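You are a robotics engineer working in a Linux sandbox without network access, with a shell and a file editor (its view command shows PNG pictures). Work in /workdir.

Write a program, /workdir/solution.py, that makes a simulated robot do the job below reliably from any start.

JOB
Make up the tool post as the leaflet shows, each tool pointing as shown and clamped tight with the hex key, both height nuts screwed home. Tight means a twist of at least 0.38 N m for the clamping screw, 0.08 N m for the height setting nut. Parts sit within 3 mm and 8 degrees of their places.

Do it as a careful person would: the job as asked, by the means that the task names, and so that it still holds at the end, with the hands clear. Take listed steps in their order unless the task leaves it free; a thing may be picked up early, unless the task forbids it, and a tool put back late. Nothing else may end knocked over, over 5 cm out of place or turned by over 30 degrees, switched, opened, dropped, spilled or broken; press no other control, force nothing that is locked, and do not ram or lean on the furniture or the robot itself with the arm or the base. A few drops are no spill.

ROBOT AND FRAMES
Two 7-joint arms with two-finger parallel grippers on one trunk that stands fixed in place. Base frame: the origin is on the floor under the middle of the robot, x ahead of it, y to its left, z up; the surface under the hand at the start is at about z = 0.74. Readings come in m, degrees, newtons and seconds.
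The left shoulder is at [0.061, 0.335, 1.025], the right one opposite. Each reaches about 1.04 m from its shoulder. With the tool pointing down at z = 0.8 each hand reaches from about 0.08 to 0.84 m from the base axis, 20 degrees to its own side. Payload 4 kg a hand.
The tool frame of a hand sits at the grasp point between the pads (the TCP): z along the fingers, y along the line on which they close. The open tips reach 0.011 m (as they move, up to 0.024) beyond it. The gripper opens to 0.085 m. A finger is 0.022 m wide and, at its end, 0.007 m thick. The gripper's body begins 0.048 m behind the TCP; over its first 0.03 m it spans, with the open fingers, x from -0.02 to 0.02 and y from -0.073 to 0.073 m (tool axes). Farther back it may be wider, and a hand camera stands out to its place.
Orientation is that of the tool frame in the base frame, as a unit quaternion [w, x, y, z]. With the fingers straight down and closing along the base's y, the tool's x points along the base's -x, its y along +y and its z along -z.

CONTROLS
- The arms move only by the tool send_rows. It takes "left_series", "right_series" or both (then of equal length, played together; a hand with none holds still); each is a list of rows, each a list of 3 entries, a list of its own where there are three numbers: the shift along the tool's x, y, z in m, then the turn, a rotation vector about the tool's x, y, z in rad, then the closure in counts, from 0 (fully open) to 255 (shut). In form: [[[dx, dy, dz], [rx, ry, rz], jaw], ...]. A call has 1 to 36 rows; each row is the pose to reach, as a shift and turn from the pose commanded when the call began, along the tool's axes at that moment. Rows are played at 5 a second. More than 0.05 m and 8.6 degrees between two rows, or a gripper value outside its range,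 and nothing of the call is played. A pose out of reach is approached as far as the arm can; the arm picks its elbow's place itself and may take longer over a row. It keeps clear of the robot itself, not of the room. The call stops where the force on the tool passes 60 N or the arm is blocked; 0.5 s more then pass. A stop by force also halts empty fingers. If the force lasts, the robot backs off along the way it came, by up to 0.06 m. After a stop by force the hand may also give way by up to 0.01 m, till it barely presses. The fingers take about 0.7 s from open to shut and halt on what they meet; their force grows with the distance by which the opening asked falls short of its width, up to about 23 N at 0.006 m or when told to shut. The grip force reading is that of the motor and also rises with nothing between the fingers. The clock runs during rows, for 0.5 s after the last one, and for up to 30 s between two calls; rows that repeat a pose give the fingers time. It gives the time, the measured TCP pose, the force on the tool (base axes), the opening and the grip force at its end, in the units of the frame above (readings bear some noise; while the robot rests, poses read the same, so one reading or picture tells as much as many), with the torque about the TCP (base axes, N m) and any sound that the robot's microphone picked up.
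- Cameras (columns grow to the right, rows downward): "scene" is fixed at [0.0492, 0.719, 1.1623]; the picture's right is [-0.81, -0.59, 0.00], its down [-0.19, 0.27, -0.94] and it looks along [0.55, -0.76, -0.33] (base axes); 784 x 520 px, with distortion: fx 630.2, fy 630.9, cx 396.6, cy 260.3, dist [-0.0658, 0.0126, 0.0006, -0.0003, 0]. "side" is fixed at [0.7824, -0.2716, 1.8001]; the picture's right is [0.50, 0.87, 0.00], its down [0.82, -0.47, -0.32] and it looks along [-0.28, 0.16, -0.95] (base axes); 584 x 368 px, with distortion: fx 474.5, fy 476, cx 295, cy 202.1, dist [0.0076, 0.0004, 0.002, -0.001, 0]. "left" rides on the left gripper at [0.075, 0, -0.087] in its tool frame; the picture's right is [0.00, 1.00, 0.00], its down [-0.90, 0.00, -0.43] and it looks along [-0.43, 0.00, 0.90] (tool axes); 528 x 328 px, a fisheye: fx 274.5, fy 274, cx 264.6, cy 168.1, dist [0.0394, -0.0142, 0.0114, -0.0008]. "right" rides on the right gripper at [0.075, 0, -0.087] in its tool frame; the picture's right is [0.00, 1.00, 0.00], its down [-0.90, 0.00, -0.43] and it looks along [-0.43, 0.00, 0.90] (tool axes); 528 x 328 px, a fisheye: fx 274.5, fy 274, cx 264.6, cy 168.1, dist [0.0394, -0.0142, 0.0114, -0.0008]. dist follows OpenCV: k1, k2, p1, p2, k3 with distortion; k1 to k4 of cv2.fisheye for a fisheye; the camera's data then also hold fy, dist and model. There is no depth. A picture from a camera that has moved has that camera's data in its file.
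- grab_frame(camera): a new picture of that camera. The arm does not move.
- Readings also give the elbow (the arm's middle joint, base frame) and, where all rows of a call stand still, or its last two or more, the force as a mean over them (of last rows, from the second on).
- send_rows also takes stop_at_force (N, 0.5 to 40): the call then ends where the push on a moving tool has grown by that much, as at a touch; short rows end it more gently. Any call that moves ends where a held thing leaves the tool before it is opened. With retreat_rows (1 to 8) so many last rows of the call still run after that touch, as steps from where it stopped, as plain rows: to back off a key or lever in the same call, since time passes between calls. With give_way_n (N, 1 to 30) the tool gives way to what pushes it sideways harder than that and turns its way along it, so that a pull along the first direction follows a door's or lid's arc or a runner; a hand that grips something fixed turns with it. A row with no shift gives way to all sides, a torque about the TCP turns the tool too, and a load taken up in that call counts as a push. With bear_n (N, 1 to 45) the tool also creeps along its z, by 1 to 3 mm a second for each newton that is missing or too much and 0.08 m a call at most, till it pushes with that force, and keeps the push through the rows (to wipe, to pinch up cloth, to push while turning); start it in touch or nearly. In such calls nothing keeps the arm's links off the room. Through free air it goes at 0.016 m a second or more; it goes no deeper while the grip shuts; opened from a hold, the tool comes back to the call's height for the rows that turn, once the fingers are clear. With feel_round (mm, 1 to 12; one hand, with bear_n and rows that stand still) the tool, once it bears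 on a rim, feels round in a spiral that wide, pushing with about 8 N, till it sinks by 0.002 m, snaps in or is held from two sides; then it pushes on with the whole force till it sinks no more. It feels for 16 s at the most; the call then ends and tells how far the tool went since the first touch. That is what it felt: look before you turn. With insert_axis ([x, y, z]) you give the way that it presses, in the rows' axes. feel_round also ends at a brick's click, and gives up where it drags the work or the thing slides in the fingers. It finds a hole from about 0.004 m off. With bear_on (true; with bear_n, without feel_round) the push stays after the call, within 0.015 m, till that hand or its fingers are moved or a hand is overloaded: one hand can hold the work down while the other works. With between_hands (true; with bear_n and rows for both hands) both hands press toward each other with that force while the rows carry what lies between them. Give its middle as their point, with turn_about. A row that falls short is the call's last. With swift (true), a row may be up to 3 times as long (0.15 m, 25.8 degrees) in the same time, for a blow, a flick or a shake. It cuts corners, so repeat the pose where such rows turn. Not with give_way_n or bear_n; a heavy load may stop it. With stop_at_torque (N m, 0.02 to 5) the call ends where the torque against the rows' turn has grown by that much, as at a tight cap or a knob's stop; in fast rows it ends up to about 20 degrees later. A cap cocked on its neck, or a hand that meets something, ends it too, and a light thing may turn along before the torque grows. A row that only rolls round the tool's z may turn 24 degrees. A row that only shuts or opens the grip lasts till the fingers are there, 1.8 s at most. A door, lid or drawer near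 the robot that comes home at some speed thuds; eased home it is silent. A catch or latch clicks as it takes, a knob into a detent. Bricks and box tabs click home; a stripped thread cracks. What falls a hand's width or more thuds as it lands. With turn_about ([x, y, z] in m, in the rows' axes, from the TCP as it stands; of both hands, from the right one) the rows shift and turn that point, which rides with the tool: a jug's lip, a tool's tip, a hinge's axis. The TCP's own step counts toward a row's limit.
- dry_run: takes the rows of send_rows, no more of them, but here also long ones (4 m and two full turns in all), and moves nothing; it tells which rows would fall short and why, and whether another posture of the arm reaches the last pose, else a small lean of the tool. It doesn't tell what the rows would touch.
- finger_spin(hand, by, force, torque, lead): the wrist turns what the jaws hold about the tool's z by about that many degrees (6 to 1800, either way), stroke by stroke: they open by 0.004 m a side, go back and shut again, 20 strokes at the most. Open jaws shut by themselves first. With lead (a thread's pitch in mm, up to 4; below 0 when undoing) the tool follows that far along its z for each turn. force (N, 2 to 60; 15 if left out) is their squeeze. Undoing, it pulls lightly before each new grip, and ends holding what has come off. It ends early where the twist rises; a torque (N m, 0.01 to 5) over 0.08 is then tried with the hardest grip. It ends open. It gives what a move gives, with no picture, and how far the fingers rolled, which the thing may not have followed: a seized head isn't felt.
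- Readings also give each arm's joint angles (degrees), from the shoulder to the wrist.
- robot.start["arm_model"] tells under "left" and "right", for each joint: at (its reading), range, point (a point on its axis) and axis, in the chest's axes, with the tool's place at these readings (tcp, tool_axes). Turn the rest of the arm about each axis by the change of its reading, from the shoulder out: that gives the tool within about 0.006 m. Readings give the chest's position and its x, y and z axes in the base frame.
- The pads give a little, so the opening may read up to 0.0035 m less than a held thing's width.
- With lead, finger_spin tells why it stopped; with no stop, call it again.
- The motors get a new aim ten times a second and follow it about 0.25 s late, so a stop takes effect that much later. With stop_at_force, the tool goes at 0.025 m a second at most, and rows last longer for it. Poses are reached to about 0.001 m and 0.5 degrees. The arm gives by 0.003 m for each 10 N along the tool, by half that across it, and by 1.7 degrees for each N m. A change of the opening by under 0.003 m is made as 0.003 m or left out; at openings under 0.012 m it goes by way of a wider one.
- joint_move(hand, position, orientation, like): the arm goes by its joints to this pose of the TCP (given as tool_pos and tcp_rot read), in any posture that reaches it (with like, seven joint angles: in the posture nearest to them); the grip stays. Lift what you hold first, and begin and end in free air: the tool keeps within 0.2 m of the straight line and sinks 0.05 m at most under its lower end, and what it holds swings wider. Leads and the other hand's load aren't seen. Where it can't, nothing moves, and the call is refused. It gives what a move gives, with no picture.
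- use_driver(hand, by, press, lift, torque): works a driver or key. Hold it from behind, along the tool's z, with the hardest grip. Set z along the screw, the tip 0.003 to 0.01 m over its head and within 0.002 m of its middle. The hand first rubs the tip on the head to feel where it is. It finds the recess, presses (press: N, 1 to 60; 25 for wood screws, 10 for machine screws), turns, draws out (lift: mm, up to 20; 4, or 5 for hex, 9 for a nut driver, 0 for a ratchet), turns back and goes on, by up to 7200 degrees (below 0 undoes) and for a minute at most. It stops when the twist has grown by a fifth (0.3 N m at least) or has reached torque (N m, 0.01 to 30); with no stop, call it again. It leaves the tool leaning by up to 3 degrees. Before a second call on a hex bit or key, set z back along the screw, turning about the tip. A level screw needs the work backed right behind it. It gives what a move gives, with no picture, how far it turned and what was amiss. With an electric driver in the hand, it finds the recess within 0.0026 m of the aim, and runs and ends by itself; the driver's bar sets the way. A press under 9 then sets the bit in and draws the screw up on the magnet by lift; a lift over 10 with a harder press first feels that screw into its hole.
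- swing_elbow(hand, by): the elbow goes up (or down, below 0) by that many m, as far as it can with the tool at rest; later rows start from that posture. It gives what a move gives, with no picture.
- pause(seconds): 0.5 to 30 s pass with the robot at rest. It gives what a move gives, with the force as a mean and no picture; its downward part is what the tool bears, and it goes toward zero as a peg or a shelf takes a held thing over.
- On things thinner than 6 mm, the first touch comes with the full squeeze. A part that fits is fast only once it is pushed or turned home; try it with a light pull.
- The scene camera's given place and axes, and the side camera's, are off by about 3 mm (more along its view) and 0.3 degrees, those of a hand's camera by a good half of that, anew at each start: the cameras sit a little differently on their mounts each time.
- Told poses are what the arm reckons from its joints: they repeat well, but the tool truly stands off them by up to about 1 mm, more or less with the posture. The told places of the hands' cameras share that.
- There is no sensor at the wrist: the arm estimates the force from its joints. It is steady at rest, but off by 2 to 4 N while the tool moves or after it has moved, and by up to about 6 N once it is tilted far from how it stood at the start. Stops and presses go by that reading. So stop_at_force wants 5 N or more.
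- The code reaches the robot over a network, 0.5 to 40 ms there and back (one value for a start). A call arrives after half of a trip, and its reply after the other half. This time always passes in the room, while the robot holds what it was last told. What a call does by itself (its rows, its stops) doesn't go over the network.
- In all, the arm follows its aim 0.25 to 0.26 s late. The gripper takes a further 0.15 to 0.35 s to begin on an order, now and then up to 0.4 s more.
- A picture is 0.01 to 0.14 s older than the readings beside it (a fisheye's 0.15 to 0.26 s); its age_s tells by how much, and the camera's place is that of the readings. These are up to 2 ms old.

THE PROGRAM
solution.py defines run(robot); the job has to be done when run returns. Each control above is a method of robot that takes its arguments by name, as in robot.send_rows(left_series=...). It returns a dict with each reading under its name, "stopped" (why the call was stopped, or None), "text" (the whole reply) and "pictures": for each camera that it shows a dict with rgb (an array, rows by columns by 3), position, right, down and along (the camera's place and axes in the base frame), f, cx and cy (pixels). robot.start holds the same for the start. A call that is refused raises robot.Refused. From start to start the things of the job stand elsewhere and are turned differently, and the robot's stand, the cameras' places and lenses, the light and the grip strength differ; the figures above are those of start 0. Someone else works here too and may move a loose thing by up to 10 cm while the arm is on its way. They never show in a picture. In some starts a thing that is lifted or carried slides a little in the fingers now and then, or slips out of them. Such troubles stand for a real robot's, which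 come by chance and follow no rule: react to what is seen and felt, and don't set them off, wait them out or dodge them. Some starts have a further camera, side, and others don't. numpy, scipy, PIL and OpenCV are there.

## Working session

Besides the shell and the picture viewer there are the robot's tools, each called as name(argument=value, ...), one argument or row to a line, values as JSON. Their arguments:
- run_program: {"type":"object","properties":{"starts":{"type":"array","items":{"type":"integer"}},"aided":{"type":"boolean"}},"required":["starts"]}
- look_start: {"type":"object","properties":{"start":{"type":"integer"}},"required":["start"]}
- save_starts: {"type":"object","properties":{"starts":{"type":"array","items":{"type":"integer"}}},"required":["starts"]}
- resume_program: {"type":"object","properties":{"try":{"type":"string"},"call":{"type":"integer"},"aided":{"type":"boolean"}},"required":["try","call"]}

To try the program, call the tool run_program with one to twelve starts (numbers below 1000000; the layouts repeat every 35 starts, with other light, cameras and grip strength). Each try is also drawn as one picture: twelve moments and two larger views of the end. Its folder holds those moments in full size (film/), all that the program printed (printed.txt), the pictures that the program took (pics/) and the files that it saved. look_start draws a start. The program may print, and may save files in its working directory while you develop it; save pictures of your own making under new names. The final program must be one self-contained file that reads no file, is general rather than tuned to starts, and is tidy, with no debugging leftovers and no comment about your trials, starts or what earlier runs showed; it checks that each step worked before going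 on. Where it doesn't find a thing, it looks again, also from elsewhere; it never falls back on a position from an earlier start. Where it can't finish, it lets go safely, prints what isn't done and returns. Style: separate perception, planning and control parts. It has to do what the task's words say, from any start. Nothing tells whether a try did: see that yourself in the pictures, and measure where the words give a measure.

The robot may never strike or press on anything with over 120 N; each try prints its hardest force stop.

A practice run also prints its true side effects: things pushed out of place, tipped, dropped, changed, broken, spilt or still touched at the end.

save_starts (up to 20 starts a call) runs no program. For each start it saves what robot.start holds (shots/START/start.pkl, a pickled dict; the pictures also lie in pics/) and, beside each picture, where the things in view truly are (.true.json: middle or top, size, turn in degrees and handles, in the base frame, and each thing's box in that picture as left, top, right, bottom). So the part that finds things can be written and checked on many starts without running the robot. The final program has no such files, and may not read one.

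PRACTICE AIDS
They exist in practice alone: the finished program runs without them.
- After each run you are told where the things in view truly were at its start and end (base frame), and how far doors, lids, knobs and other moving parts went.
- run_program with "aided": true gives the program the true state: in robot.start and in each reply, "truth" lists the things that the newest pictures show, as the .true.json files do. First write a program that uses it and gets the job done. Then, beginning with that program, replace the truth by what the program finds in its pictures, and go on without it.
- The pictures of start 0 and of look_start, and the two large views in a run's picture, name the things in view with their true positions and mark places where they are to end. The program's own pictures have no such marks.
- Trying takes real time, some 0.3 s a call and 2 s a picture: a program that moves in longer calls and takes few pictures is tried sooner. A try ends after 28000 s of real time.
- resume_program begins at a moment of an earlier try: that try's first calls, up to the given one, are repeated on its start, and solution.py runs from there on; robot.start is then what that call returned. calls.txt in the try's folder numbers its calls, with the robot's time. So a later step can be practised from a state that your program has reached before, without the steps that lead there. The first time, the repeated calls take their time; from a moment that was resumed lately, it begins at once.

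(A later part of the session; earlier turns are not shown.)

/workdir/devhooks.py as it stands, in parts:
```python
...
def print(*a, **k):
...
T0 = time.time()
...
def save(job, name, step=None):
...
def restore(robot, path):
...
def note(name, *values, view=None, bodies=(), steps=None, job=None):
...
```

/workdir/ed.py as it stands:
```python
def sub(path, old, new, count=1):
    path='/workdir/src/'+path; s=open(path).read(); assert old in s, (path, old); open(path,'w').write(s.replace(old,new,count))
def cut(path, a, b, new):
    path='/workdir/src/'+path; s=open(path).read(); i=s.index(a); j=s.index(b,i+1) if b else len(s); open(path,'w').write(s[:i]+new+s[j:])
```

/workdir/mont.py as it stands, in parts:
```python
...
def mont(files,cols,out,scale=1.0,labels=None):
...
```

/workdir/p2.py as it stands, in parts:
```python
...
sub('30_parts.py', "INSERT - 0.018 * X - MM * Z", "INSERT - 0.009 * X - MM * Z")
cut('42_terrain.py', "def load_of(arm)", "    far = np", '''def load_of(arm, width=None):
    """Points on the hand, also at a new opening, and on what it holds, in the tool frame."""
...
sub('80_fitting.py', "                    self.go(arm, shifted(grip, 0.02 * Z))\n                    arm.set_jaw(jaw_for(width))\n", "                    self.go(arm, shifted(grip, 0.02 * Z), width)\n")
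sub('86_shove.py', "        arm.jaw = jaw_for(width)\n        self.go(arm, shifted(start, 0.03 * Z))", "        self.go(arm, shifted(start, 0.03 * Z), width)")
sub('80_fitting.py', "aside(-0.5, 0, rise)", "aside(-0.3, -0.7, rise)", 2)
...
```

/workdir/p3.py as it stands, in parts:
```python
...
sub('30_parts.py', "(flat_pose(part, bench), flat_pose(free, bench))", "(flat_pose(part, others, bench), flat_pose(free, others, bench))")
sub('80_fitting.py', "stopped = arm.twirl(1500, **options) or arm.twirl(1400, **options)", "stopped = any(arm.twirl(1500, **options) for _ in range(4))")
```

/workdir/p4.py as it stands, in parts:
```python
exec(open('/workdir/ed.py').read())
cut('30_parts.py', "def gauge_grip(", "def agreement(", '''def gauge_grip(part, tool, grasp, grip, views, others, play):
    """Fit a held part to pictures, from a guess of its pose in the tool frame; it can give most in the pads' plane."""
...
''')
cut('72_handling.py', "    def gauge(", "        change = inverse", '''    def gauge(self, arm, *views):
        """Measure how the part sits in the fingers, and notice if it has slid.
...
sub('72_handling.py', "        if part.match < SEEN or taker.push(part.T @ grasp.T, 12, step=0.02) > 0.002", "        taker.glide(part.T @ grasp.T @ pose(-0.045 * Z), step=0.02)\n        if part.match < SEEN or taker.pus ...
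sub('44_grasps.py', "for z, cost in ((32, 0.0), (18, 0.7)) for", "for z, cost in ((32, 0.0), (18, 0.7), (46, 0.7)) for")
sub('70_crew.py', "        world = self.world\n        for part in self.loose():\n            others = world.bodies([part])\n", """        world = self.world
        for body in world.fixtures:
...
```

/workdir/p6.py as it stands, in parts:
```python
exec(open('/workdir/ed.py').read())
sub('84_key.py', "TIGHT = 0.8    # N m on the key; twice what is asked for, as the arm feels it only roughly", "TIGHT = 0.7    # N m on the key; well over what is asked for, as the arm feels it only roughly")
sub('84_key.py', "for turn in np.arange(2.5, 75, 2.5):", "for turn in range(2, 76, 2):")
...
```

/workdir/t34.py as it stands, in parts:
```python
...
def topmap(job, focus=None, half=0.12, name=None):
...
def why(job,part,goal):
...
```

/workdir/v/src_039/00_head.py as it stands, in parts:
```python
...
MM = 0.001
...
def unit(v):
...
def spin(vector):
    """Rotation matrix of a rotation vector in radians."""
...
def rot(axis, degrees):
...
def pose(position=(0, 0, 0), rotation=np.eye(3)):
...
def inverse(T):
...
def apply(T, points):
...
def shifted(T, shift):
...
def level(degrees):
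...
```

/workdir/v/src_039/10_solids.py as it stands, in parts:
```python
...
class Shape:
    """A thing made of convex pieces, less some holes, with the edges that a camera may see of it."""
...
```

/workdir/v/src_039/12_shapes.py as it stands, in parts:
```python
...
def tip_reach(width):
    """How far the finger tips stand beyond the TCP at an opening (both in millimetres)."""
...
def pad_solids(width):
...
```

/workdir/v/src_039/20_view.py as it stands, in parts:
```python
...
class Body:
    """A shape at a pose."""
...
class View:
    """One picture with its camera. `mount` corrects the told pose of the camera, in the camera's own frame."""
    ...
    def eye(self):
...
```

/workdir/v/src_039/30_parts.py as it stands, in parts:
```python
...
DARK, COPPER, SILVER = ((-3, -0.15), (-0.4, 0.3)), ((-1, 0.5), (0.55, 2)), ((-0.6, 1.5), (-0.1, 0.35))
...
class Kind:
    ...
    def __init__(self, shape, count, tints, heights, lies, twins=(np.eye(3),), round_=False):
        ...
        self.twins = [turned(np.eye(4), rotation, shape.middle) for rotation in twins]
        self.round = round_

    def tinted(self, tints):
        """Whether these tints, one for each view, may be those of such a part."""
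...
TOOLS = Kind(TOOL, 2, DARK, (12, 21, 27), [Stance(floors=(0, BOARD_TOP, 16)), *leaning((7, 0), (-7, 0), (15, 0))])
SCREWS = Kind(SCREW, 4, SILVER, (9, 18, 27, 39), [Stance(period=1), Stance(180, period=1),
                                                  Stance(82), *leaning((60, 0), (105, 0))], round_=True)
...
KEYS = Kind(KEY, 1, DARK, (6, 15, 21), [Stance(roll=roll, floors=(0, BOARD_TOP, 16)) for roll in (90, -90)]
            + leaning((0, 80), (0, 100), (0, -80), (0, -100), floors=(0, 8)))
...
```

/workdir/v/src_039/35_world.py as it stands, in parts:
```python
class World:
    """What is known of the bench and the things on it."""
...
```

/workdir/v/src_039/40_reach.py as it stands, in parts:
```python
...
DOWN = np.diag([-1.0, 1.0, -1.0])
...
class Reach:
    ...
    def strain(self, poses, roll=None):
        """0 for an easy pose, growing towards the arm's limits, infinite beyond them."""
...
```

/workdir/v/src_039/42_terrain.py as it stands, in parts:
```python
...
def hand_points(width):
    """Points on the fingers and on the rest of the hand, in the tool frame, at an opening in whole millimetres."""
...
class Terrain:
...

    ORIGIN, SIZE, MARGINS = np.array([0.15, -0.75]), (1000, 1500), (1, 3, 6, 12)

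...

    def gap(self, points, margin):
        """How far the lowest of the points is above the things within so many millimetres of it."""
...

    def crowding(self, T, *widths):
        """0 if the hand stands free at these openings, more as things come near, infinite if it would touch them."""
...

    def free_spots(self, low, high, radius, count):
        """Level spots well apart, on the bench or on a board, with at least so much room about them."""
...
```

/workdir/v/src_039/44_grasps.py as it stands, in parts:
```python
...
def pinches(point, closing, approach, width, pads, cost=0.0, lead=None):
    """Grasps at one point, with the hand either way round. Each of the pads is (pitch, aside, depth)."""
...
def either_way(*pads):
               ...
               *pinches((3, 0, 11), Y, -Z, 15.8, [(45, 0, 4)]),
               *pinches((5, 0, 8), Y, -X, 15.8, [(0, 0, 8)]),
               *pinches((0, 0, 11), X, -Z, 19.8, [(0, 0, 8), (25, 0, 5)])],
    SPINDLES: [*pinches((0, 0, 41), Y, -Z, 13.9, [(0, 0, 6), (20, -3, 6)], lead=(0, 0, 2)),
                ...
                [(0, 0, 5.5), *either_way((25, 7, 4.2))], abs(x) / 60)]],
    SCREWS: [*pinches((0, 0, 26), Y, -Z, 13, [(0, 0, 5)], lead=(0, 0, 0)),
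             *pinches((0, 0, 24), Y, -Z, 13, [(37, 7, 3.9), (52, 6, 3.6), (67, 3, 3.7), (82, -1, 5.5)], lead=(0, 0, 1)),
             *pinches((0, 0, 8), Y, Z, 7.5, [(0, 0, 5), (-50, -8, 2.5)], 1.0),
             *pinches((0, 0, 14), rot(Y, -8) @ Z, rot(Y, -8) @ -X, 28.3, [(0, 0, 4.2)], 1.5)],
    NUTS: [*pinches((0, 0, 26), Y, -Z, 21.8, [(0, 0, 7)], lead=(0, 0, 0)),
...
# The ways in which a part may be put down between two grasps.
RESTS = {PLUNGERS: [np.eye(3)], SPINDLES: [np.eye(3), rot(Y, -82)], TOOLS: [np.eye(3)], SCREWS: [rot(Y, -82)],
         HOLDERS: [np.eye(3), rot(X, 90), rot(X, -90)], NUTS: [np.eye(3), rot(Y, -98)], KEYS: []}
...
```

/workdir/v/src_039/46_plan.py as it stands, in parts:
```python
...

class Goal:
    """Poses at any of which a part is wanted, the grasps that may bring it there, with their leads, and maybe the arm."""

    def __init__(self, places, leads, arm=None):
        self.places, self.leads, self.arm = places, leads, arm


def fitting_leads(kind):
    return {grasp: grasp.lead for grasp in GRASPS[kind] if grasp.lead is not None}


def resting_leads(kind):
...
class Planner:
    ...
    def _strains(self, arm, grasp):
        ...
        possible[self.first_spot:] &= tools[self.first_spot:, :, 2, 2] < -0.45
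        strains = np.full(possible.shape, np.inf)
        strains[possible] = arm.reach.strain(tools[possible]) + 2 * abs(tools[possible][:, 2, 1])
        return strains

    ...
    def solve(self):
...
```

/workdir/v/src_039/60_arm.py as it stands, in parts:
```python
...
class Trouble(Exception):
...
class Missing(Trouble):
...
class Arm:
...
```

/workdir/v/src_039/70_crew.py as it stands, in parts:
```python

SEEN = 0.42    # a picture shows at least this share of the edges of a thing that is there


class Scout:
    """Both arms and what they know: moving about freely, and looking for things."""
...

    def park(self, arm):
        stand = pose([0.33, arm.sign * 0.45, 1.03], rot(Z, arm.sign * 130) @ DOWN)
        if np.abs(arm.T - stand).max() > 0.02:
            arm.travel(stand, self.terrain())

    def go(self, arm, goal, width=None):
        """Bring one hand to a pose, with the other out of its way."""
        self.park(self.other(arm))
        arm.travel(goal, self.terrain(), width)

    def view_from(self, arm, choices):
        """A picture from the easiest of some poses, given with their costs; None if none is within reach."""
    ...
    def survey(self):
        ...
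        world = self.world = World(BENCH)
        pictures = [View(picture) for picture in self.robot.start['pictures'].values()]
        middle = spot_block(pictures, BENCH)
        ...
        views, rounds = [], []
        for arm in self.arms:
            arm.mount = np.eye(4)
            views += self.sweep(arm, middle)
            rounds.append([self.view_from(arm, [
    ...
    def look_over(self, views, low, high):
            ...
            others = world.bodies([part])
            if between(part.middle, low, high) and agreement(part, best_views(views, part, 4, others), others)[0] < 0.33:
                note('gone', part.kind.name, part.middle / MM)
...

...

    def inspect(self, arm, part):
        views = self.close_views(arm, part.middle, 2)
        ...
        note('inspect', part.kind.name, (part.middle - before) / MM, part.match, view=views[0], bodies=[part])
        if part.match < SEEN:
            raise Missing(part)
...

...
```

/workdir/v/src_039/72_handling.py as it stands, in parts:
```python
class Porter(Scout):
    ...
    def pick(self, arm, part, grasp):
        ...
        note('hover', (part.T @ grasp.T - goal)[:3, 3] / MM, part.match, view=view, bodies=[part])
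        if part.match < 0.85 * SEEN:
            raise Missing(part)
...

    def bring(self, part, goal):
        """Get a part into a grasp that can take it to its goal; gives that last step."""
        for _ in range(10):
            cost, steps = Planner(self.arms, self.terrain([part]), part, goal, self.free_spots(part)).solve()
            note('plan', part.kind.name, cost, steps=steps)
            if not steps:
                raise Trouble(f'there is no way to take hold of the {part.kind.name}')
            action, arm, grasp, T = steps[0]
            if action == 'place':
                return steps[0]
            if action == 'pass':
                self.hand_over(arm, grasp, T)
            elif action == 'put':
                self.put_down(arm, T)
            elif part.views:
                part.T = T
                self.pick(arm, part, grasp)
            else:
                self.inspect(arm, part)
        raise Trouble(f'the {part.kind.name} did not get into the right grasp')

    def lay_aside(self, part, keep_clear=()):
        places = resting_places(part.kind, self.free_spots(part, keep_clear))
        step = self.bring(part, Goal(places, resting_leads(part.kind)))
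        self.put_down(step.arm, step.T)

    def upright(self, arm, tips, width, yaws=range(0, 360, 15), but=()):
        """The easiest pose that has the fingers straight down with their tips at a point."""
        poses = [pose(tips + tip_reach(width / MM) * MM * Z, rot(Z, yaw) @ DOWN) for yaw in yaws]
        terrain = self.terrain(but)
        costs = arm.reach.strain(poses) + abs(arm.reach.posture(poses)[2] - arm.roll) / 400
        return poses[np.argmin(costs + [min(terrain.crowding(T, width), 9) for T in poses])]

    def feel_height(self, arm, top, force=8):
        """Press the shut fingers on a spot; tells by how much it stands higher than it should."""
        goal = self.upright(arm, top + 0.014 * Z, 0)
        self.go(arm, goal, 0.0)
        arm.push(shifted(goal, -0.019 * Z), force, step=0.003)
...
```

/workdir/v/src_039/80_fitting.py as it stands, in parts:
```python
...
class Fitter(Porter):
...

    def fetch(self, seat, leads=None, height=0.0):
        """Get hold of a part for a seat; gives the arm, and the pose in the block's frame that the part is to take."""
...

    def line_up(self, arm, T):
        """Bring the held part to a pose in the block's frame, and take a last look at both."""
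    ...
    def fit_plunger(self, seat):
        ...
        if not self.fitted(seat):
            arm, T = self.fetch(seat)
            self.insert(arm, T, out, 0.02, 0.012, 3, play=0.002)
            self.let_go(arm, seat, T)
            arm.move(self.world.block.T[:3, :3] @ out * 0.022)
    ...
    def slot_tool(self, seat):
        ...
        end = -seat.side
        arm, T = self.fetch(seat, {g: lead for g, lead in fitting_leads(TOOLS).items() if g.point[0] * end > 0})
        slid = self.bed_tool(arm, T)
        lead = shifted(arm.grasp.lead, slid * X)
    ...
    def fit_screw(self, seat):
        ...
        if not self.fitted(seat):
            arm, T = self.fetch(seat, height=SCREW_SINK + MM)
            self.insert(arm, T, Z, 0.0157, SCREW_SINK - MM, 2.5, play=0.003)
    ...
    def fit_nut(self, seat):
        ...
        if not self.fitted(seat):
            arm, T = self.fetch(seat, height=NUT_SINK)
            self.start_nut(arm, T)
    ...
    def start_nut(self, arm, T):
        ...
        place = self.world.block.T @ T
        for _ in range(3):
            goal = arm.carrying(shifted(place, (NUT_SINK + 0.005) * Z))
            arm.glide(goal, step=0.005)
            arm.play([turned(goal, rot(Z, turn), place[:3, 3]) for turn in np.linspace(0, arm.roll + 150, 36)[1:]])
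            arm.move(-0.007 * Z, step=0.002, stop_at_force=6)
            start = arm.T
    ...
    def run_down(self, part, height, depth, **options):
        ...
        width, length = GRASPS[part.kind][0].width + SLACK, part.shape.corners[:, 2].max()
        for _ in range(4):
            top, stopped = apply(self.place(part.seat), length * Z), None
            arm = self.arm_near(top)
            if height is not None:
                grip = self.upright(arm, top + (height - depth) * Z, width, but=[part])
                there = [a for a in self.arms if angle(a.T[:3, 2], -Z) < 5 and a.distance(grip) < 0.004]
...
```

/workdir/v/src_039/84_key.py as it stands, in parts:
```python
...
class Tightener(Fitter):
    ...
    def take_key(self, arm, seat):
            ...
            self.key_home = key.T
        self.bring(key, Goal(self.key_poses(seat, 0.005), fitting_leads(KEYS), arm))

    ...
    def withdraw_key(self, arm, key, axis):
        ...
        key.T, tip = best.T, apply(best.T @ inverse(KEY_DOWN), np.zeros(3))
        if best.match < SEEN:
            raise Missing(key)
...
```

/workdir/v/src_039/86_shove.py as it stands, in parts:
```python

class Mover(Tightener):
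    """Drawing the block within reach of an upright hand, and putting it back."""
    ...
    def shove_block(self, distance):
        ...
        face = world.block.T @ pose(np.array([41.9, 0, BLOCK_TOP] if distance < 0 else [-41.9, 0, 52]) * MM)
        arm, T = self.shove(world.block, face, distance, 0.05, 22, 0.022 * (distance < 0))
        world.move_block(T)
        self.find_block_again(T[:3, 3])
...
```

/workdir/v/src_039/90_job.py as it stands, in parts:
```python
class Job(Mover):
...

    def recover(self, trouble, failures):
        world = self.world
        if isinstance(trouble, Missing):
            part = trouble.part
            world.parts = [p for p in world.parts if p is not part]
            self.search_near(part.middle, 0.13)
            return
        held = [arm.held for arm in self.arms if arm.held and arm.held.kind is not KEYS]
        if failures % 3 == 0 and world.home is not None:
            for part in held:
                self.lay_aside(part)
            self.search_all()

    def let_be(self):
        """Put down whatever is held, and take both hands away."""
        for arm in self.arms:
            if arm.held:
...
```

```bash
cd /workdir; sed -i "s#'src/#'#" p7.py; python3 p7.py; python3 t35.py
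```

```text
039_start2 93 (array([ 0.2, -0.1,  0.2]), np.float64(0.82)) (array([-0.1, -0.1,  0.7]), np.float64(0.84))
039_start2 97 (array([ 0.1, -0.1,  0.1]), np.float64(0.8)) (array([-0.1, -0.1,  0.4]), np.float64(0.83))
039_start2 127 (array([0.4, 0.1, 0.2]), np.float64(0.72)) (array([-0.4,  0.1,  1.6]), np.float64(0.75))
039_start2 131 (array([1.3, 0.8, 0.4]), np.float64(0.59)) (array([0.5, 0.8, 2.1]), np.float64(0.6))
039_start3 90 (array([ 0.1, -0.5,  0.1]), np.float64(0.78)) (array([-0.6, -0.5,  1.3]), np.float64(0.8))
039_start3 94 (array([-0.3, -0.6, -0.1]), np.float64(0.5)) (array([-0. , -0.6,  0.1]), np.float64(0.53))
039_start3 121 (array([-0.9,  0.4, -0.1]), np.float64(0.82)) (array([-0.4,  0.4, -0.7]), np.float64(0.86))
039_start3 125 (array([-0.7, -0.9, -0.2]), np.float64(0.71)) (array([-0.3, -0.9, -0.7]), np.float64(0.75))
039_start6 169 (array([ 0.3, -1.6,  0.1]), np.float64(0.91)) (array([ 0.1, -1.6,  0.4]), np.float64(0.91))
039_start6 173 (array([0.1, 0.1, 0.1]), np.float64(0.69)) (array([-1.2,  0.1, -0.7]), np.float64(0.74))
039_start6 221 (array([ 0. , -0.3,  0. ]), np.float64(0.7)) (array([ 0.7, -1.5, -0.6]), np.float64(0.84))
039_start6 225 (array([-0.7, -0.4, -0.3]), np.float64(0.81)) (array([-0.6, -0.3, -0.3]), np.float64(0.87))
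039_start6 273 (array([-0.1,  0.2,  0.1]), np.float64(0.79)) (array([-0.1,  0.2,  0.1]), np.float64(0.83))
039_start6 277 (array([ 0.3, -0. ,  0.1]), np.float64(0.52)) (array([-0.2, -0. ,  0.4]), np.float64(0.57))
039_start6 306 (array([-0.3, -0.6, -0. ]), np.float64(0.81)) (array([-0.2, -0.6, -0.1]), np.float64(0.83))
039_start6 310 (array([-1.2, -0.8, -0.3]), np.float64(0.72)) (array([-0.1, -0.8, -1.7]), np.float64(0.77))
039_start11 93 (array([-0.4,  0.3,  0. ]), np.float64(0.77)) (array([-0.3,  0.3, -0. ]), np.float64(0.82))
039_start11 97 (array([-0.5, -0. , -0.1]), np.float64(0.83)) (array([-0.3, -0. , -0.3]), np.float64(0.84))
039_start11 127 (array([0.1, 1.1, 0.2]), np.float64(0.84)) (array([-0.6,  1.1,  1.3]), np.float64(0.88))
039_start11 131 (array([-0.3, -0.1, -0.1]), np.float64(0.65)) (array([-0.2, -0.1, -0. ]), np.float64(0.66))
```

```bash
cd /workdir; cat > p7.py <<'E'
exec(open('/workdir/ed.py').read())
sub('44_grasps.py','''               *pinches((5, 0, 8), Y, -X, 15.8, [(0, 0, 8)]),
''','''               *pinches((0, 0, 13), Y, -Z, 15.8, [(0, 0, 2)], 1.0),
               *pinches((7, 0, 8), Y, -X, 15.8, [(0, 0, 10), (0, 0, 2), *either_way((25, 3, 6))]),
''')
sub('44_grasps.py','''    SCREWS: [*pinches((0, 0, 26), Y, -Z, 13, [(0, 0, 5)], lead=(0, 0, 0)),
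''','''    SCREWS: [*pinches((0, 0, 26), Y, -Z, 13, [(0, 0, 5), (25, -7, 3.5)], lead=(0, 0, 0)),
''')
sub('44_grasps.py','''             *pinches((0, 0, 8), Y, Z, 7.5, [(0, 0, 5), (-50, -8, 2.5)], 1.0),
''','''             *pinches((0, 0, 8), Y, Z, 7.5, [(0, 0, 5), (-50, -8, 2.5), (-98, -2, 3.2)], 1.0),
''')
cut('46_plan.py','class Goal:','def fitting_leads','''class Goal:
    """Poses at any of which a part is wanted, and the grasps that may bring it there, with their leads.

    It comes by way of a place shifted by `via`, and with the given arm, if any.
    """

    def __init__(self, places, leads, via=0.025 * Z, arm=None):
        self.places, self.leads, self.via, self.arm = places, leads, via, arm


''')
sub('46_plan.py','''        strains = np.full(possible.shape, np.inf)
        strains[possible] = arm.reach.strain(tools[possible]) + 2 * abs(tools[possible][:, 2, 1])
''','''        before = tools.copy()
        before[..., :3, 3] += 0.035 * Z
        before[1:self.first_spot, :, :3, 3] += self.goal.via - 0.035 * Z
        strains = np.full(possible.shape, np.inf)
        strains[possible] = (np.maximum(arm.reach.strain(tools[possible]), arm.reach.strain(before[possible]))
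                             + 2 * abs(tools[possible][:, 2, 1]))
''')
open('src/46_plan.py','a').write('''

def plan_push(arms, part, terrain, whole, front):
    """A short push with the shut fingers that gives a hemmed-in part the most room: the arm, where it starts, the shift.

    The terrain is given without the part and with it; the part has to stay well behind the bench's front edge.
    """
    skin = apply(part.T, part.shape.skin)
    floor = skin[:, 2].min()
    room = cv2.distanceTransform((terrain.top < floor + 0.003).astype(np.uint8), cv2.DIST_L2, 5).clip(0, 30)
    tips = hand_points(0)[0]
    tips = tips[tips[:, 2] > (tip_reach(0) - 8) * MM]
    best = (np.inf, None)
    for azimuth in range(0, 360, 15):
        way, across = level(azimuth), level(azimuth + 90)
        ends = list(itertools.takewhile(
            lambda d: terrain.gap(skin + d * way, 0) > -0.003 and (skin + d * way)[:, 0].min() > front + 0.03,
            np.arange(0.004, 0.05, 0.004)))[2:]
        if not ends:
            continue
        rooms = [terrain.read(room, skin + d * way) for d in ends]
        gains = [r.min() + r.mean() + 50 * d for r, d in zip(rooms, ends)]
        distance = ends[np.argmax(gains)]
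        back = (skin[abs((skin - part.middle) @ across) < 0.008] @ way).min()
        for yaw, lean in itertools.product(range(0, 360, 90), [0 * X, *(0.45 * level(a) for a in range(0, 360, 45))]):
            R = spin(lean) @ rot(Z, azimuth + yaw) @ DOWN
            points = tips @ R.T
            start = pose((back - 0.004 - (points @ way).max()) * way + (floor + 0.002 - points[:, 2].min()) * Z
                         + (part.middle - points.mean(0)) @ across * across, R)
            path = [shifted(start, d * way) for d in np.linspace(0, distance + 0.004, 5)]
            for arm in arms:
                cost = arm.reach.strain([shifted(start, 0.035 * Z), *path]).max() + np.linalg.norm(lean) - max(gains) / 4
                if cost < best[0]:
                    cost += whole.crowding(start, 0.0) + max(terrain.crowding(T, 0.0) for T in path)
                    best = min(best, (cost, (arm, start, (distance + 0.004) * way)), key=lambda item: item[0])
    return best[1]
''')
sub('42_terrain.py','(1000, 1500), (1, 3, 6, 12)','(1000, 1500), (0, 1, 3, 6, 12)')
cut('42_terrain.py','    def gap(','    def crowding','''    def read(self, layer, points):
        i, j = np.round((points[..., :2] - self.ORIGIN) / MM).astype(int).reshape(-1, 2).T
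        return layer.take(i * self.SIZE[1] + j, mode='clip')

    def gap(self, points, margin):
        """How far the lowest of the points is above the things within so many millimetres of it."""
        return (points[..., 2].ravel() - self.read(self.wide[margin], points)).min()

''')
cut('70_crew.py','    def park(','    def go(','''    def park(self, arm):
        """Take a hand aside, and turn its arm over if the shoulder is bent the awkward way."""
        stand = pose([0.42, arm.sign * 0.52, 1.05], rot(Z, arm.sign * 130) @ DOWN)
        if np.abs(arm.T - stand).max() > 0.02:
            arm.travel(stand, self.terrain())
        joints = arm.reading('joint angles')
        if joints[1] < -3 or abs(joints[0]) > 120:
            arm.call('joint_move', hand=arm.side, position=arm.reading('tool_pos'), orientation=arm.reading('tcp_rot'),
                     like=[-20, 20, 0, 90, 0, 70, joints[6]])

''')
sub('70_crew.py','''        pictures = [View(picture)''','''        for arm in self.arms:
            self.park(arm)
        pictures = [View(picture)''')
cut('72_handling.py','    def bring(','    def lay_aside','''    def bring(self, part, goal):
        """Get a part into a grasp that can take it to its goal; gives that last step."""
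        for _ in range(10):
            cost, steps = Planner(self.arms, self.terrain([part]), part, goal, self.free_spots(part)).solve()
            note('plan', part.kind.name, cost, steps=steps)
            if steps and steps[0].action == 'place':
                return steps[0]
            action, arm, grasp, T = steps[0] if steps else (None, self.arm_near(part.middle), None, None)
            if action == 'pass':
                self.hand_over(arm, grasp, T)
            elif action == 'put':
                self.put_down(arm, T)
            elif part not in self.loose():
                raise Trouble(f'there is no way on with the {part.kind.name}')
            elif not part.views:
                self.inspect(arm, part)
            elif action == 'pick' and sum(part.failures.values()) < 3:
                part.T = T
                self.pick(arm, part, grasp)
            else:
                self.push_free(part)
        raise Trouble(f'the {part.kind.name} did not get into the right grasp')

    def push_free(self, part):
        """Push a part that the fingers cannot get at into the open; it then has to be looked for again."""
        push = plan_push(self.arms, part, self.terrain([part]), self.terrain(), self.world.front)
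        if push:
            arm, start, shift = push
            self.go(arm, shifted(start, 0.035 * Z), 0.0)
            if arm.push(start, 8, step=0.01) < 0.004:
                arm.push(shifted(arm.T, shift), 10)
                arm.move(-0.003 * unit(shift))
            note('pushed', shift / MM, (arm.T - start)[:3, 3] / MM)
            arm.move(0.04 * Z)
        raise Missing(part)

''')
sub('72_handling.py','Goal(places, resting_leads(part.kind))','Goal(places, resting_leads(part.kind))')
sub('84_key.py','fitting_leads(KEYS), arm))','fitting_leads(KEYS), 0.015 * Z, arm))')
cut('80_fitting.py','    def fetch(','    def line_up','''    def fetch(self, seat, via, leads=None, height=0.0):
        """Get hold of a part for a seat; gives the arm, and the pose in the block's frame that the part is to take."""
        part = self.spare(seat.kind, self.place(seat)[:3, 3] + seat.side * 0.2 * Y)
        block = self.world.block.T
        places = [shifted(block @ T, height * Z) for T in seat.poses]
        step = self.bring(part, Goal(places, leads or fitting_leads(seat.kind), block[:3, :3] @ via))
        return step.arm, shifted(inverse(block) @ step.T, -height * Z)

''')
sub('80_fitting.py','''            arm, T = self.fetch(seat)
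            self.insert(arm, T, out, 0.02, 0.012, 3, play=0.002)
''','''            arm, T = self.fetch(seat, 0.017 * out)
            self.insert(arm, T, out, 0.02, 0.012, 3, play=0.002)
            arm.push(shifted(arm.T, -0.005 * self.world.block.T[:3, :3] @ out), 6, step=0.002)
            note('deeper', (inverse(self.world.block.T) @ arm.held.T)[:3, 3] / MM, arm.force)
''')
sub('80_fitting.py','''self.fetch(seat)
            self.insert(arm, T, Z, 0.0276''','''self.fetch(seat, 0.035 * Z)
            self.insert(arm, T, Z, 0.0276''')
sub('80_fitting.py','''self.fetch(seat)
            self.insert(arm, T, Z, 0.0457''','''self.fetch(seat, 0.047 * Z)
            self.insert(arm, T, Z, 0.0457''')
sub('80_fitting.py','''        arm, T = self.fetch(seat, {g: lead for g, lead in fitting_leads(TOOLS).items() if g.point[0] * end > 0})
''','''        leads = {grasp: lead for grasp, lead in fitting_leads(TOOLS).items() if grasp.point[0] * end > 0}
        arm, T = self.fetch(seat, np.array([32, seat.side * 8, 63]) * MM, leads)
''')
sub('80_fitting.py','self.fetch(seat, height=SCREW_SINK + MM)','self.fetch(seat, 0.017 * Z, height=SCREW_SINK + MM)')
sub('80_fitting.py','self.fetch(seat, height=NUT_SINK)','self.fetch(seat, 0.013 * Z, height=NUT_SINK)')
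sub('86_shove.py','''        arm, T = self.shove(world.block, face, distance, 0.05, 22, 0.022 * (distance < 0))
''','''        arm, T = self.shove(world.block, face, distance + math.copysign(GIVE, distance), 0.05, 22, 0.022 * (distance < 0))
''')
sub('86_shove.py','''class Mover(Tightener):''','''GIVE = 0.012    # by how much the arm lags behind while it slides the block


class Mover(Tightener):''')
sub('86_shove.py','''        for _ in range(3):
            if not self.shortfall():
                return
            pull = max(self.shortfall() + 0.008, 0.02)
''','''        for _ in range(4):
            if not self.shortfall():
                return
            pull = max(self.shortfall() + 0.008, 0.012)
''')
# presence thresholds
sub('30_parts.py','''        self.round = round_
''','''        self.round = round_
        self.seen = 0.32 if tints is SILVER else 0.42    # close pictures show at least this share of its edges
''')
sub('70_crew.py','''SEEN = 0.42    # a picture shows at least this share of the edges of a thing that is there


''','')
sub('70_crew.py','if part.match < SEEN:','if part.match < part.kind.seen:')
sub('70_crew.py','others)[0] < 0.33:','others)[0] < 0.8 * part.kind.seen:')
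sub('72_handling.py','0.85 * SEEN','0.85 * part.kind.seen')
sub('72_handling.py','part.match < SEEN','part.match < part.kind.seen')
sub('84_key.py','best.match < SEEN','best.match < KEYS.seen')
E
python3 p7.py; cat > t35.py <<'E'
exec(open('/workdir/t34.py').read())
ims=[]
for run,c,k in (('039_start2',439,1),('039_start3',473,2),('039_start11',560,3),('039_start6',340,0)):
    job=restore(None,f'{run}/c%04d'%c)
    seat=[s for s in SEATS if 'fit '+s.name==job.step][0]
    part=job.spare(seat.kind, job.place(seat)[:3,3]+seat.side*.2*Y)
    print(run,job.step,part.middle,part.T[:3,2],part.match)
    why(job,part,Goal([shifted(job.world.block.T@T,.0085*Z*(seat.kind is SCREWS)) for T in seat.poses],fitting_leads(seat.kind),0.017*Z))
    t=time.time(); p=plan_push(job.arms,part,job.terrain([part]),job.terrain(),job.world.front); print(p and (p[0].side,p[1][:3,3],p[1][:3,2],p[2]),time.time()-t)
    if p:
        job.world.fixtures.append(Body(Shape('f',pad_solids(0)),p[1]))
    ims+=[topmap(job,part.middle,0.08)]
    part.T=shifted(part.T,p[2]); ims+=[topmap(job,part.middle-p[2],0.08)]
mont(ims,4,'v/a.png')
E
python3 t35.py | grep -v ' inf \['
```

```text
039_start2 fit the near left screw [ 0.58 -0.22  0.76] [-0.  0.  1.] 0.6972923694721324
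0.9485451987374234 pick r g3 tilt24 | place r g3 tilt25
left 2 [ 0.  0. 26.] 0.01 0.008860932413425442 [ 1.3 26.8 23.5 26.5]
left 3 [ 0.  0. 26.] 0.11 0.11206300328715843 [ 1.3 26.8 23.5 26.9]
right 0 [ 0.  0. 26.] 0.0 1.3127924985154213e-14 [ 1.2 37.3 23.4 37.4]
right 1 [ 0.  0. 26.] 0.0 1.3127924985154213e-14 [ 1.2 37.2 23.4 37.4]
right 2 [ 0.  0. 26.] 0.03 0.032301786949639415 [ 1.4 44.7 23.5 44.8]
right 3 [ 0.  0. 26.] 0.0 1.3127924985154213e-14 [ 1.4 40.  23.5 40.1]
None 0.22342705726623535Traceback (most recent call last):
  File "/workdir/t35.py", line 13, in <module>
    part.T=shifted(part.T,p[2]); ims+=[topmap(job,part.middle-p[2],0.08)]
                          ~^^^
TypeError: 'NoneType' object is not subscriptable
```

View /workdir/v/a.png

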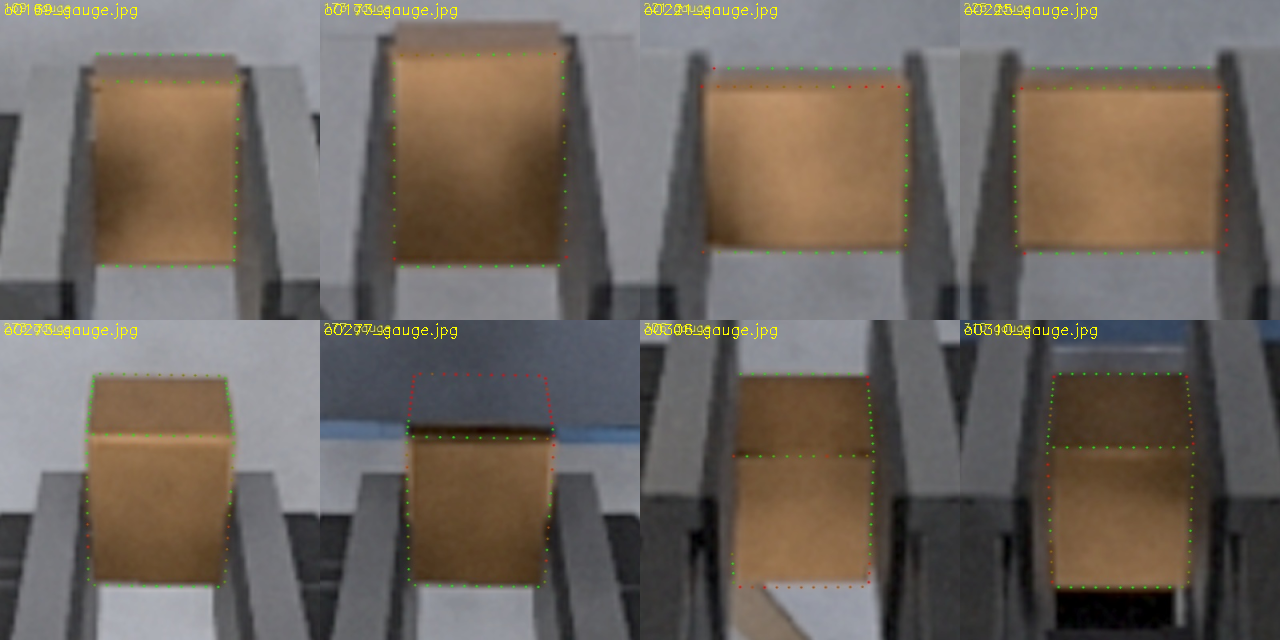

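```bash
cd /workdir; sed -i "s/('039_start2',439,1),//" t35.py; python3 t35.py | grep -v ' inf \['
```

```text
039_start3 fit the near left screw [ 0.6  -0.13  0.75] [-0.86 -0.49  0.16] 0.5589246889318069
inf 
('right', array([ 0.63, -0.11,  0.78]), array([-0.31,  0.31, -0.9 ]), array([-0.01, -0.01,  0.  ])) 0.9055867195129395
039_start11 fit the near right screw [ 0.59 -0.2   0.75] [ 0.97 -0.16  0.2 ] 0.5006355612365194
inf 
None 0.947028398513794Traceback (most recent call last):
  File "/workdir/t35.py", line 13, in <module>
    part.T=shifted(part.T,p[2]); ims+=[topmap(job,part.middle-p[2],0.08)]
                          ~^^^
TypeError: 'NoneType' object is not subscriptable
```

View /workdir/v/a.png

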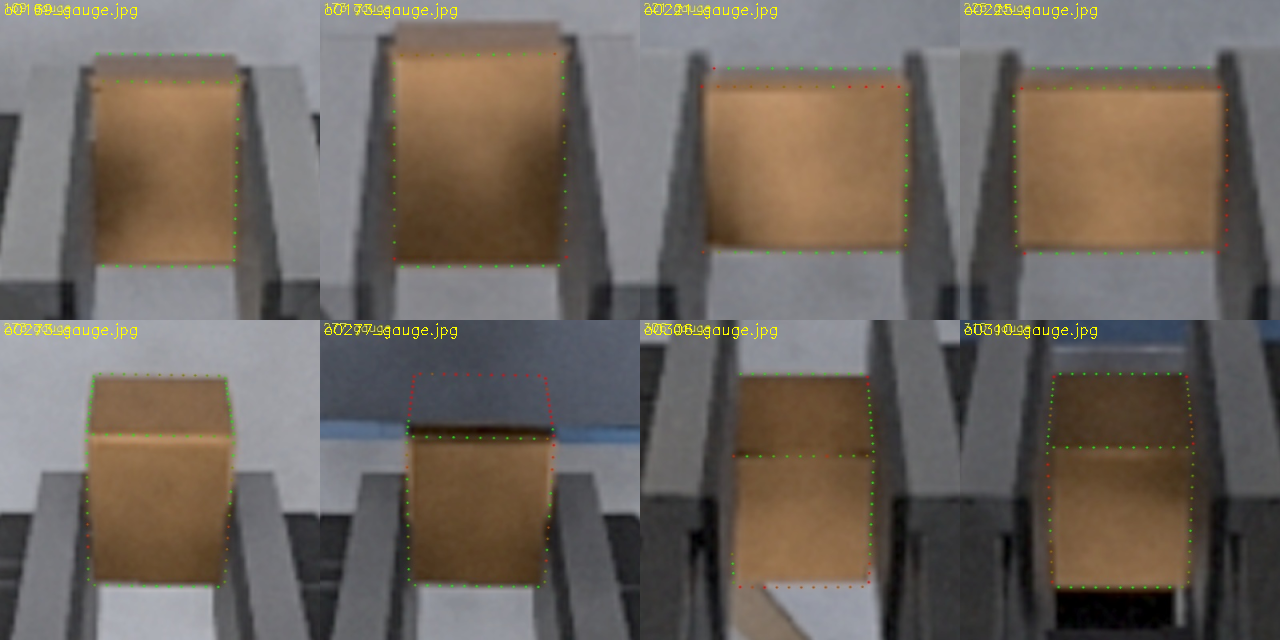

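```bash
cd /workdir; cat > p7.py <<'E'
exec(open('/workdir/ed.py').read())
sub('46_plan.py','''    floor = skin[:, 2].min()
''','''    floor = max(skin[:, 2].min(), np.percentile(terrain.read(terrain.top, skin), 25))
    core = np.maximum(skin - 0.0015 * unit(skin - part.middle), floor * Z - X - Y)
''')
sub('46_plan.py','''            lambda d: terrain.gap(skin + d * way, 0) > -0.003 and (skin + d * way)[:, 0].min() > front + 0.03,
''','''            lambda d: terrain.gap(core + d * way, 0) > -0.002 and (skin + d * way)[:, 0].min() > front + 0.03,
''')
E
python3 p7.py; python3 t35.py | grep -v '^left'
```

```text
039_start3 fit the near left screw [ 0.6  -0.13  0.75] [-0.86 -0.49  0.16] 0.5589246889318069
inf 
right 2 [ 0.  0. 26.] 1.84 inf [-33.  -17.9 -31.2 -17.5]
right 3 [ 0.  0. 26.] 2.28 inf [-33.  -20.2 -31.2 -21.1]
right 4 [ 0.  0. 24.] 0.83 inf [-27.6   2.1 -27.5   2.2]
right 5 [ 0.  0. 24.] 1.31 inf [-23.7 -12.1 -21.8 -12.4]
right 6 [ 0.  0. 24.] 1.08 inf [-23.6  -6.  -21.7  -6.5]
right 7 [ 0.  0. 24.] 1.08 inf [-23.6  -6.6 -21.7  -7. ]
right 8 [ 0.  0. 24.] 1.13 inf [-22.7  -2.3 -21.6  -2.8]
right 9 [ 0.  0. 24.] 0.53 inf [-27.5   5.7 -27.4   6.2]
right 10 [ 0.  0. 24.] 1.41 inf [-23.5   7.6 -22.    3.5]
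right 11 [ 0.  0. 24.] 0.0 inf [-27.7   6.5 -27.5   6.7]
right 16 [0. 0. 8.] 1.44 inf [-23.1  11.6 -23.1   4.4]
right 17 [0. 0. 8.] 0.0 inf [-27.6   6.6 -27.6   6.3]
right 18 [ 0.  0. 14.] 0.04 inf [-27.6   8.2 -26.9   9.1]
right 19 [ 0.  0. 14.] 0.04 inf [-27.6   8.4 -26.9   9.1]
('right', array([ 0.63, -0.11,  0.78]), array([-0.31,  0.31, -0.9 ]), array([-0.01, -0.01,  0.  ])) 1.0472393035888672
039_start11 fit the near right screw [ 0.59 -0.2   0.75] [ 0.97 -0.16  0.2 ] 0.5006355612365194
inf 
right 6 [ 0.  0. 24.] 0.15 inf [ 0.5 29.2 -7.8 29.4]
right 7 [ 0.  0. 24.] 0.95 inf [ 0.5 29.2 -7.8 29.4]
right 8 [ 0.  0. 24.] 0.0 inf [  0.7  17.1 -11.5  17.3]
right 9 [ 0.  0. 24.] 0.77 inf [  0.7  17.1 -11.5  17.3]
right 10 [ 0.  0. 24.] 0.01 inf [-0.2  3.4 -0.1  3.6]
right 11 [ 0.  0. 24.] 0.58 inf [-0.2  3.4 -0.1  3.6]
right 14 [0. 0. 8.] 1.11 inf [-31.6 -25.3 -34.3 -27.7]
right 15 [0. 0. 8.] 0.85 inf [-23.3  -0.6 -25.2  -1.6]
right 16 [0. 0. 8.] 0.03 inf [-25.    2.5 -25.    2.5]
right 17 [0. 0. 8.] 0.58 inf [-25.    2.5 -25.    2.5]
right 18 [ 0.  0. 14.] 0.16 inf [-1.7  4.6 -1.3  5. ]
right 19 [ 0.  0. 14.] 0.17 inf [-1.7  4.3 -1.3  5. ]
('right', array([ 0.56, -0.2 ,  0.77]), array([ 0.,  0., -1.]), array([0.05, 0.  , 0.  ])) 0.743980884552002
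039_start6 fit the right plunger [ 0.66 -0.12  0.75] [0.99 0.17 0.01] 0.7468165310993992
inf 
right 4 [ 0.  0. 11.] 0.04 inf [-42.4 -72.4 -42.1 -72.4]
right 5 [ 0.  0. 11.] 0.21 inf [-42.4 -52.2 -42.1 -43.9]
right 6 [ 0.  0. 11.] 0.03 inf [-34.6 -35.1 -34.4 -35.1]
right 7 [ 0.  0. 11.] 0.16 inf [-34.6 -31.4 -34.4 -31.3]
right 8 [ 3.  0. 11.] 0.03 inf [-32.  -23.5 -32.1 -23.2]
right 9 [ 3.  0. 11.] 0.11 inf [-31.9 -23.5 -32.1 -23.2]
right 12 [7. 0. 8.] 0.03 inf [-6.8 26.8 -6.5 23.3]
right 13 [7. 0. 8.] 0.03 inf [-6.8 22.7 -6.5 22.9]
right 14 [7. 0. 8.] 0.03 2.5294528402410292 [ 1.2 26.3  1.5 31.3]
right 15 [7. 0. 8.] 0.03 2.5294528402410292 [ 1.2 30.7  1.5 30.9]
right 16 [7. 0. 8.] 0.03 inf [-19.5 -12.2 -20.4 -11.9]
right 17 [7. 0. 8.] 0.03 inf [-19.5 -12.2 -20.  -11.9]
right 18 [7. 0. 8.] 0.03 inf [-19.5 -12.2 -20.3 -11.9]
right 19 [7. 0. 8.] 0.03 inf [-19.5 -12.2 -20.4 -11.9]
('left', array([ 0.63, -0.12,  0.77]), array([ 0.43, -0.  , -0.9 ]), array([0.02, 0.  , 0.  ])) 0.6817183494567871
```

View /workdir/v/a.png

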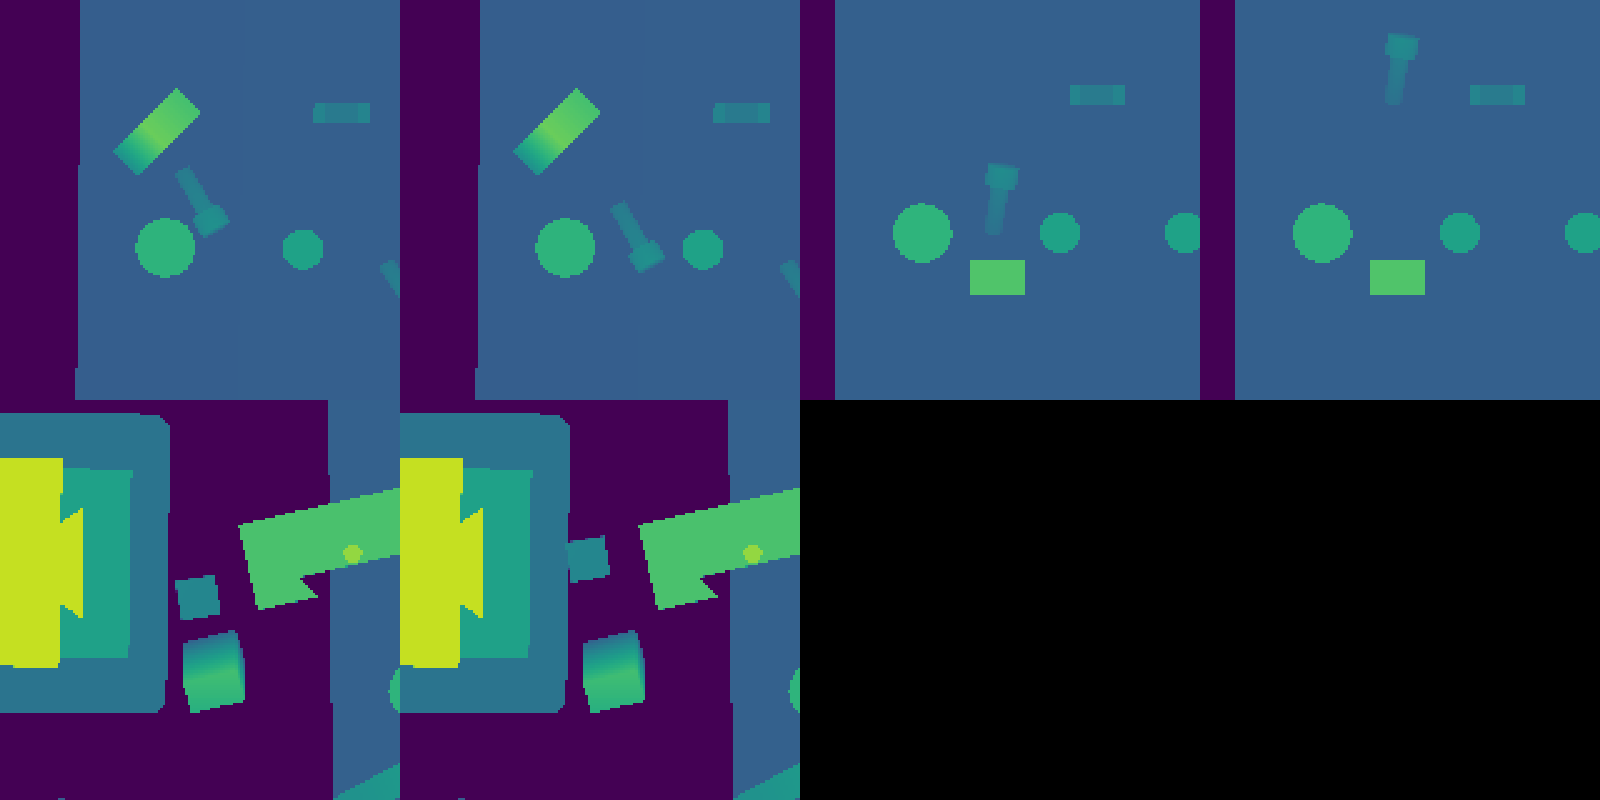

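```bash
cd /workdir; cat > p7.py <<'E'
exec(open('/workdir/ed.py').read())
sub('44_grasps.py','PLUNGERS: [np.eye(3)],','PLUNGERS: [np.eye(3), rot(Y, -90)],')
sub('72_handling.py','sum(part.failures.values()) < 3','sum(part.failures.values()) < 2')
sub('72_handling.py','''        push = plan_push(''','''        part.failures.clear()
        push = plan_push(''')
sub('90_job.py','tries=7','tries=10')
cut('90_job.py','    def recover(','    def let_be','''    def recover(self, trouble, failures):
        if isinstance(trouble, Missing):
            self.look_for(trouble.part, failures > 1)
        elif failures % 2 == 0 and self.world.home is not None:
            self.empty_hands()
            if failures % 4 == 0:
                self.search_all()

    def empty_hands(self):
        for arm in self.arms:
            if arm.held and arm.held.kind is KEYS:
                self.return_key()
            elif arm.held:
                self.lay_aside(arm.held)

''')
sub('90_job.py','''        for arm in self.arms:
            if arm.held:
                self.attempt('put down what is held', self.return_key if arm.held.kind is KEYS else
                             functools.partial(self.lay_aside, arm.held), 2)
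''','''        if any(arm.held for arm in self.arms):
            self.attempt('put down what is held', self.empty_hands, 2)
''')
sub('70_crew.py','''    def inspect(''','''    def look_for(self, part, everywhere):
        """Look for a missing part about its last place. A fitted one that is nowhere else is to be checked again."""
        world = self.world
        world.parts = [p for p in world.parts if p is not part]
        lacking = world.lacking()[part.kind]
        try:
            self.search_near(part.middle, 0.13)
            if everywhere and world.lacking()[part.kind] >= lacking:
                self.search_all()
        finally:
            if part.seat and world.lacking()[part.kind] >= lacking:
                world.parts.append(part)
        for found in self.loose():
            if found.kind is part.kind and np.linalg.norm(found.middle - part.middle) < 0.008:
                found.failures = part.failures

    def inspect(''')
E
python3 p7.py; cat > v/res.py <<'E'
def run(robot):
    job = Job(robot)
    def fake(self, wanted, views, *a):
        job.numbers = [v.number for v in views]
        pickle.dump([v.truth for v in views], open('truth.pkl', 'wb'))
        return []
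    World.find_parts = fake
    job.attempt('find the things', job.survey, 2)
    save(job, 'end', 'x')
    print('done', [np.round(a.reading('joint angles')).astype(int).tolist() for a in job.arms], 'wall', round(time.time() - T0), 'cpu', round(time.process_time()))
E
./build.sh dev v/res.py; (top -b -d 20 -n 30 -w 120 | grep -E '^top|Cpu|Mem|python|sim' > v/top.txt &)
```

```text
2792 solution.py
```

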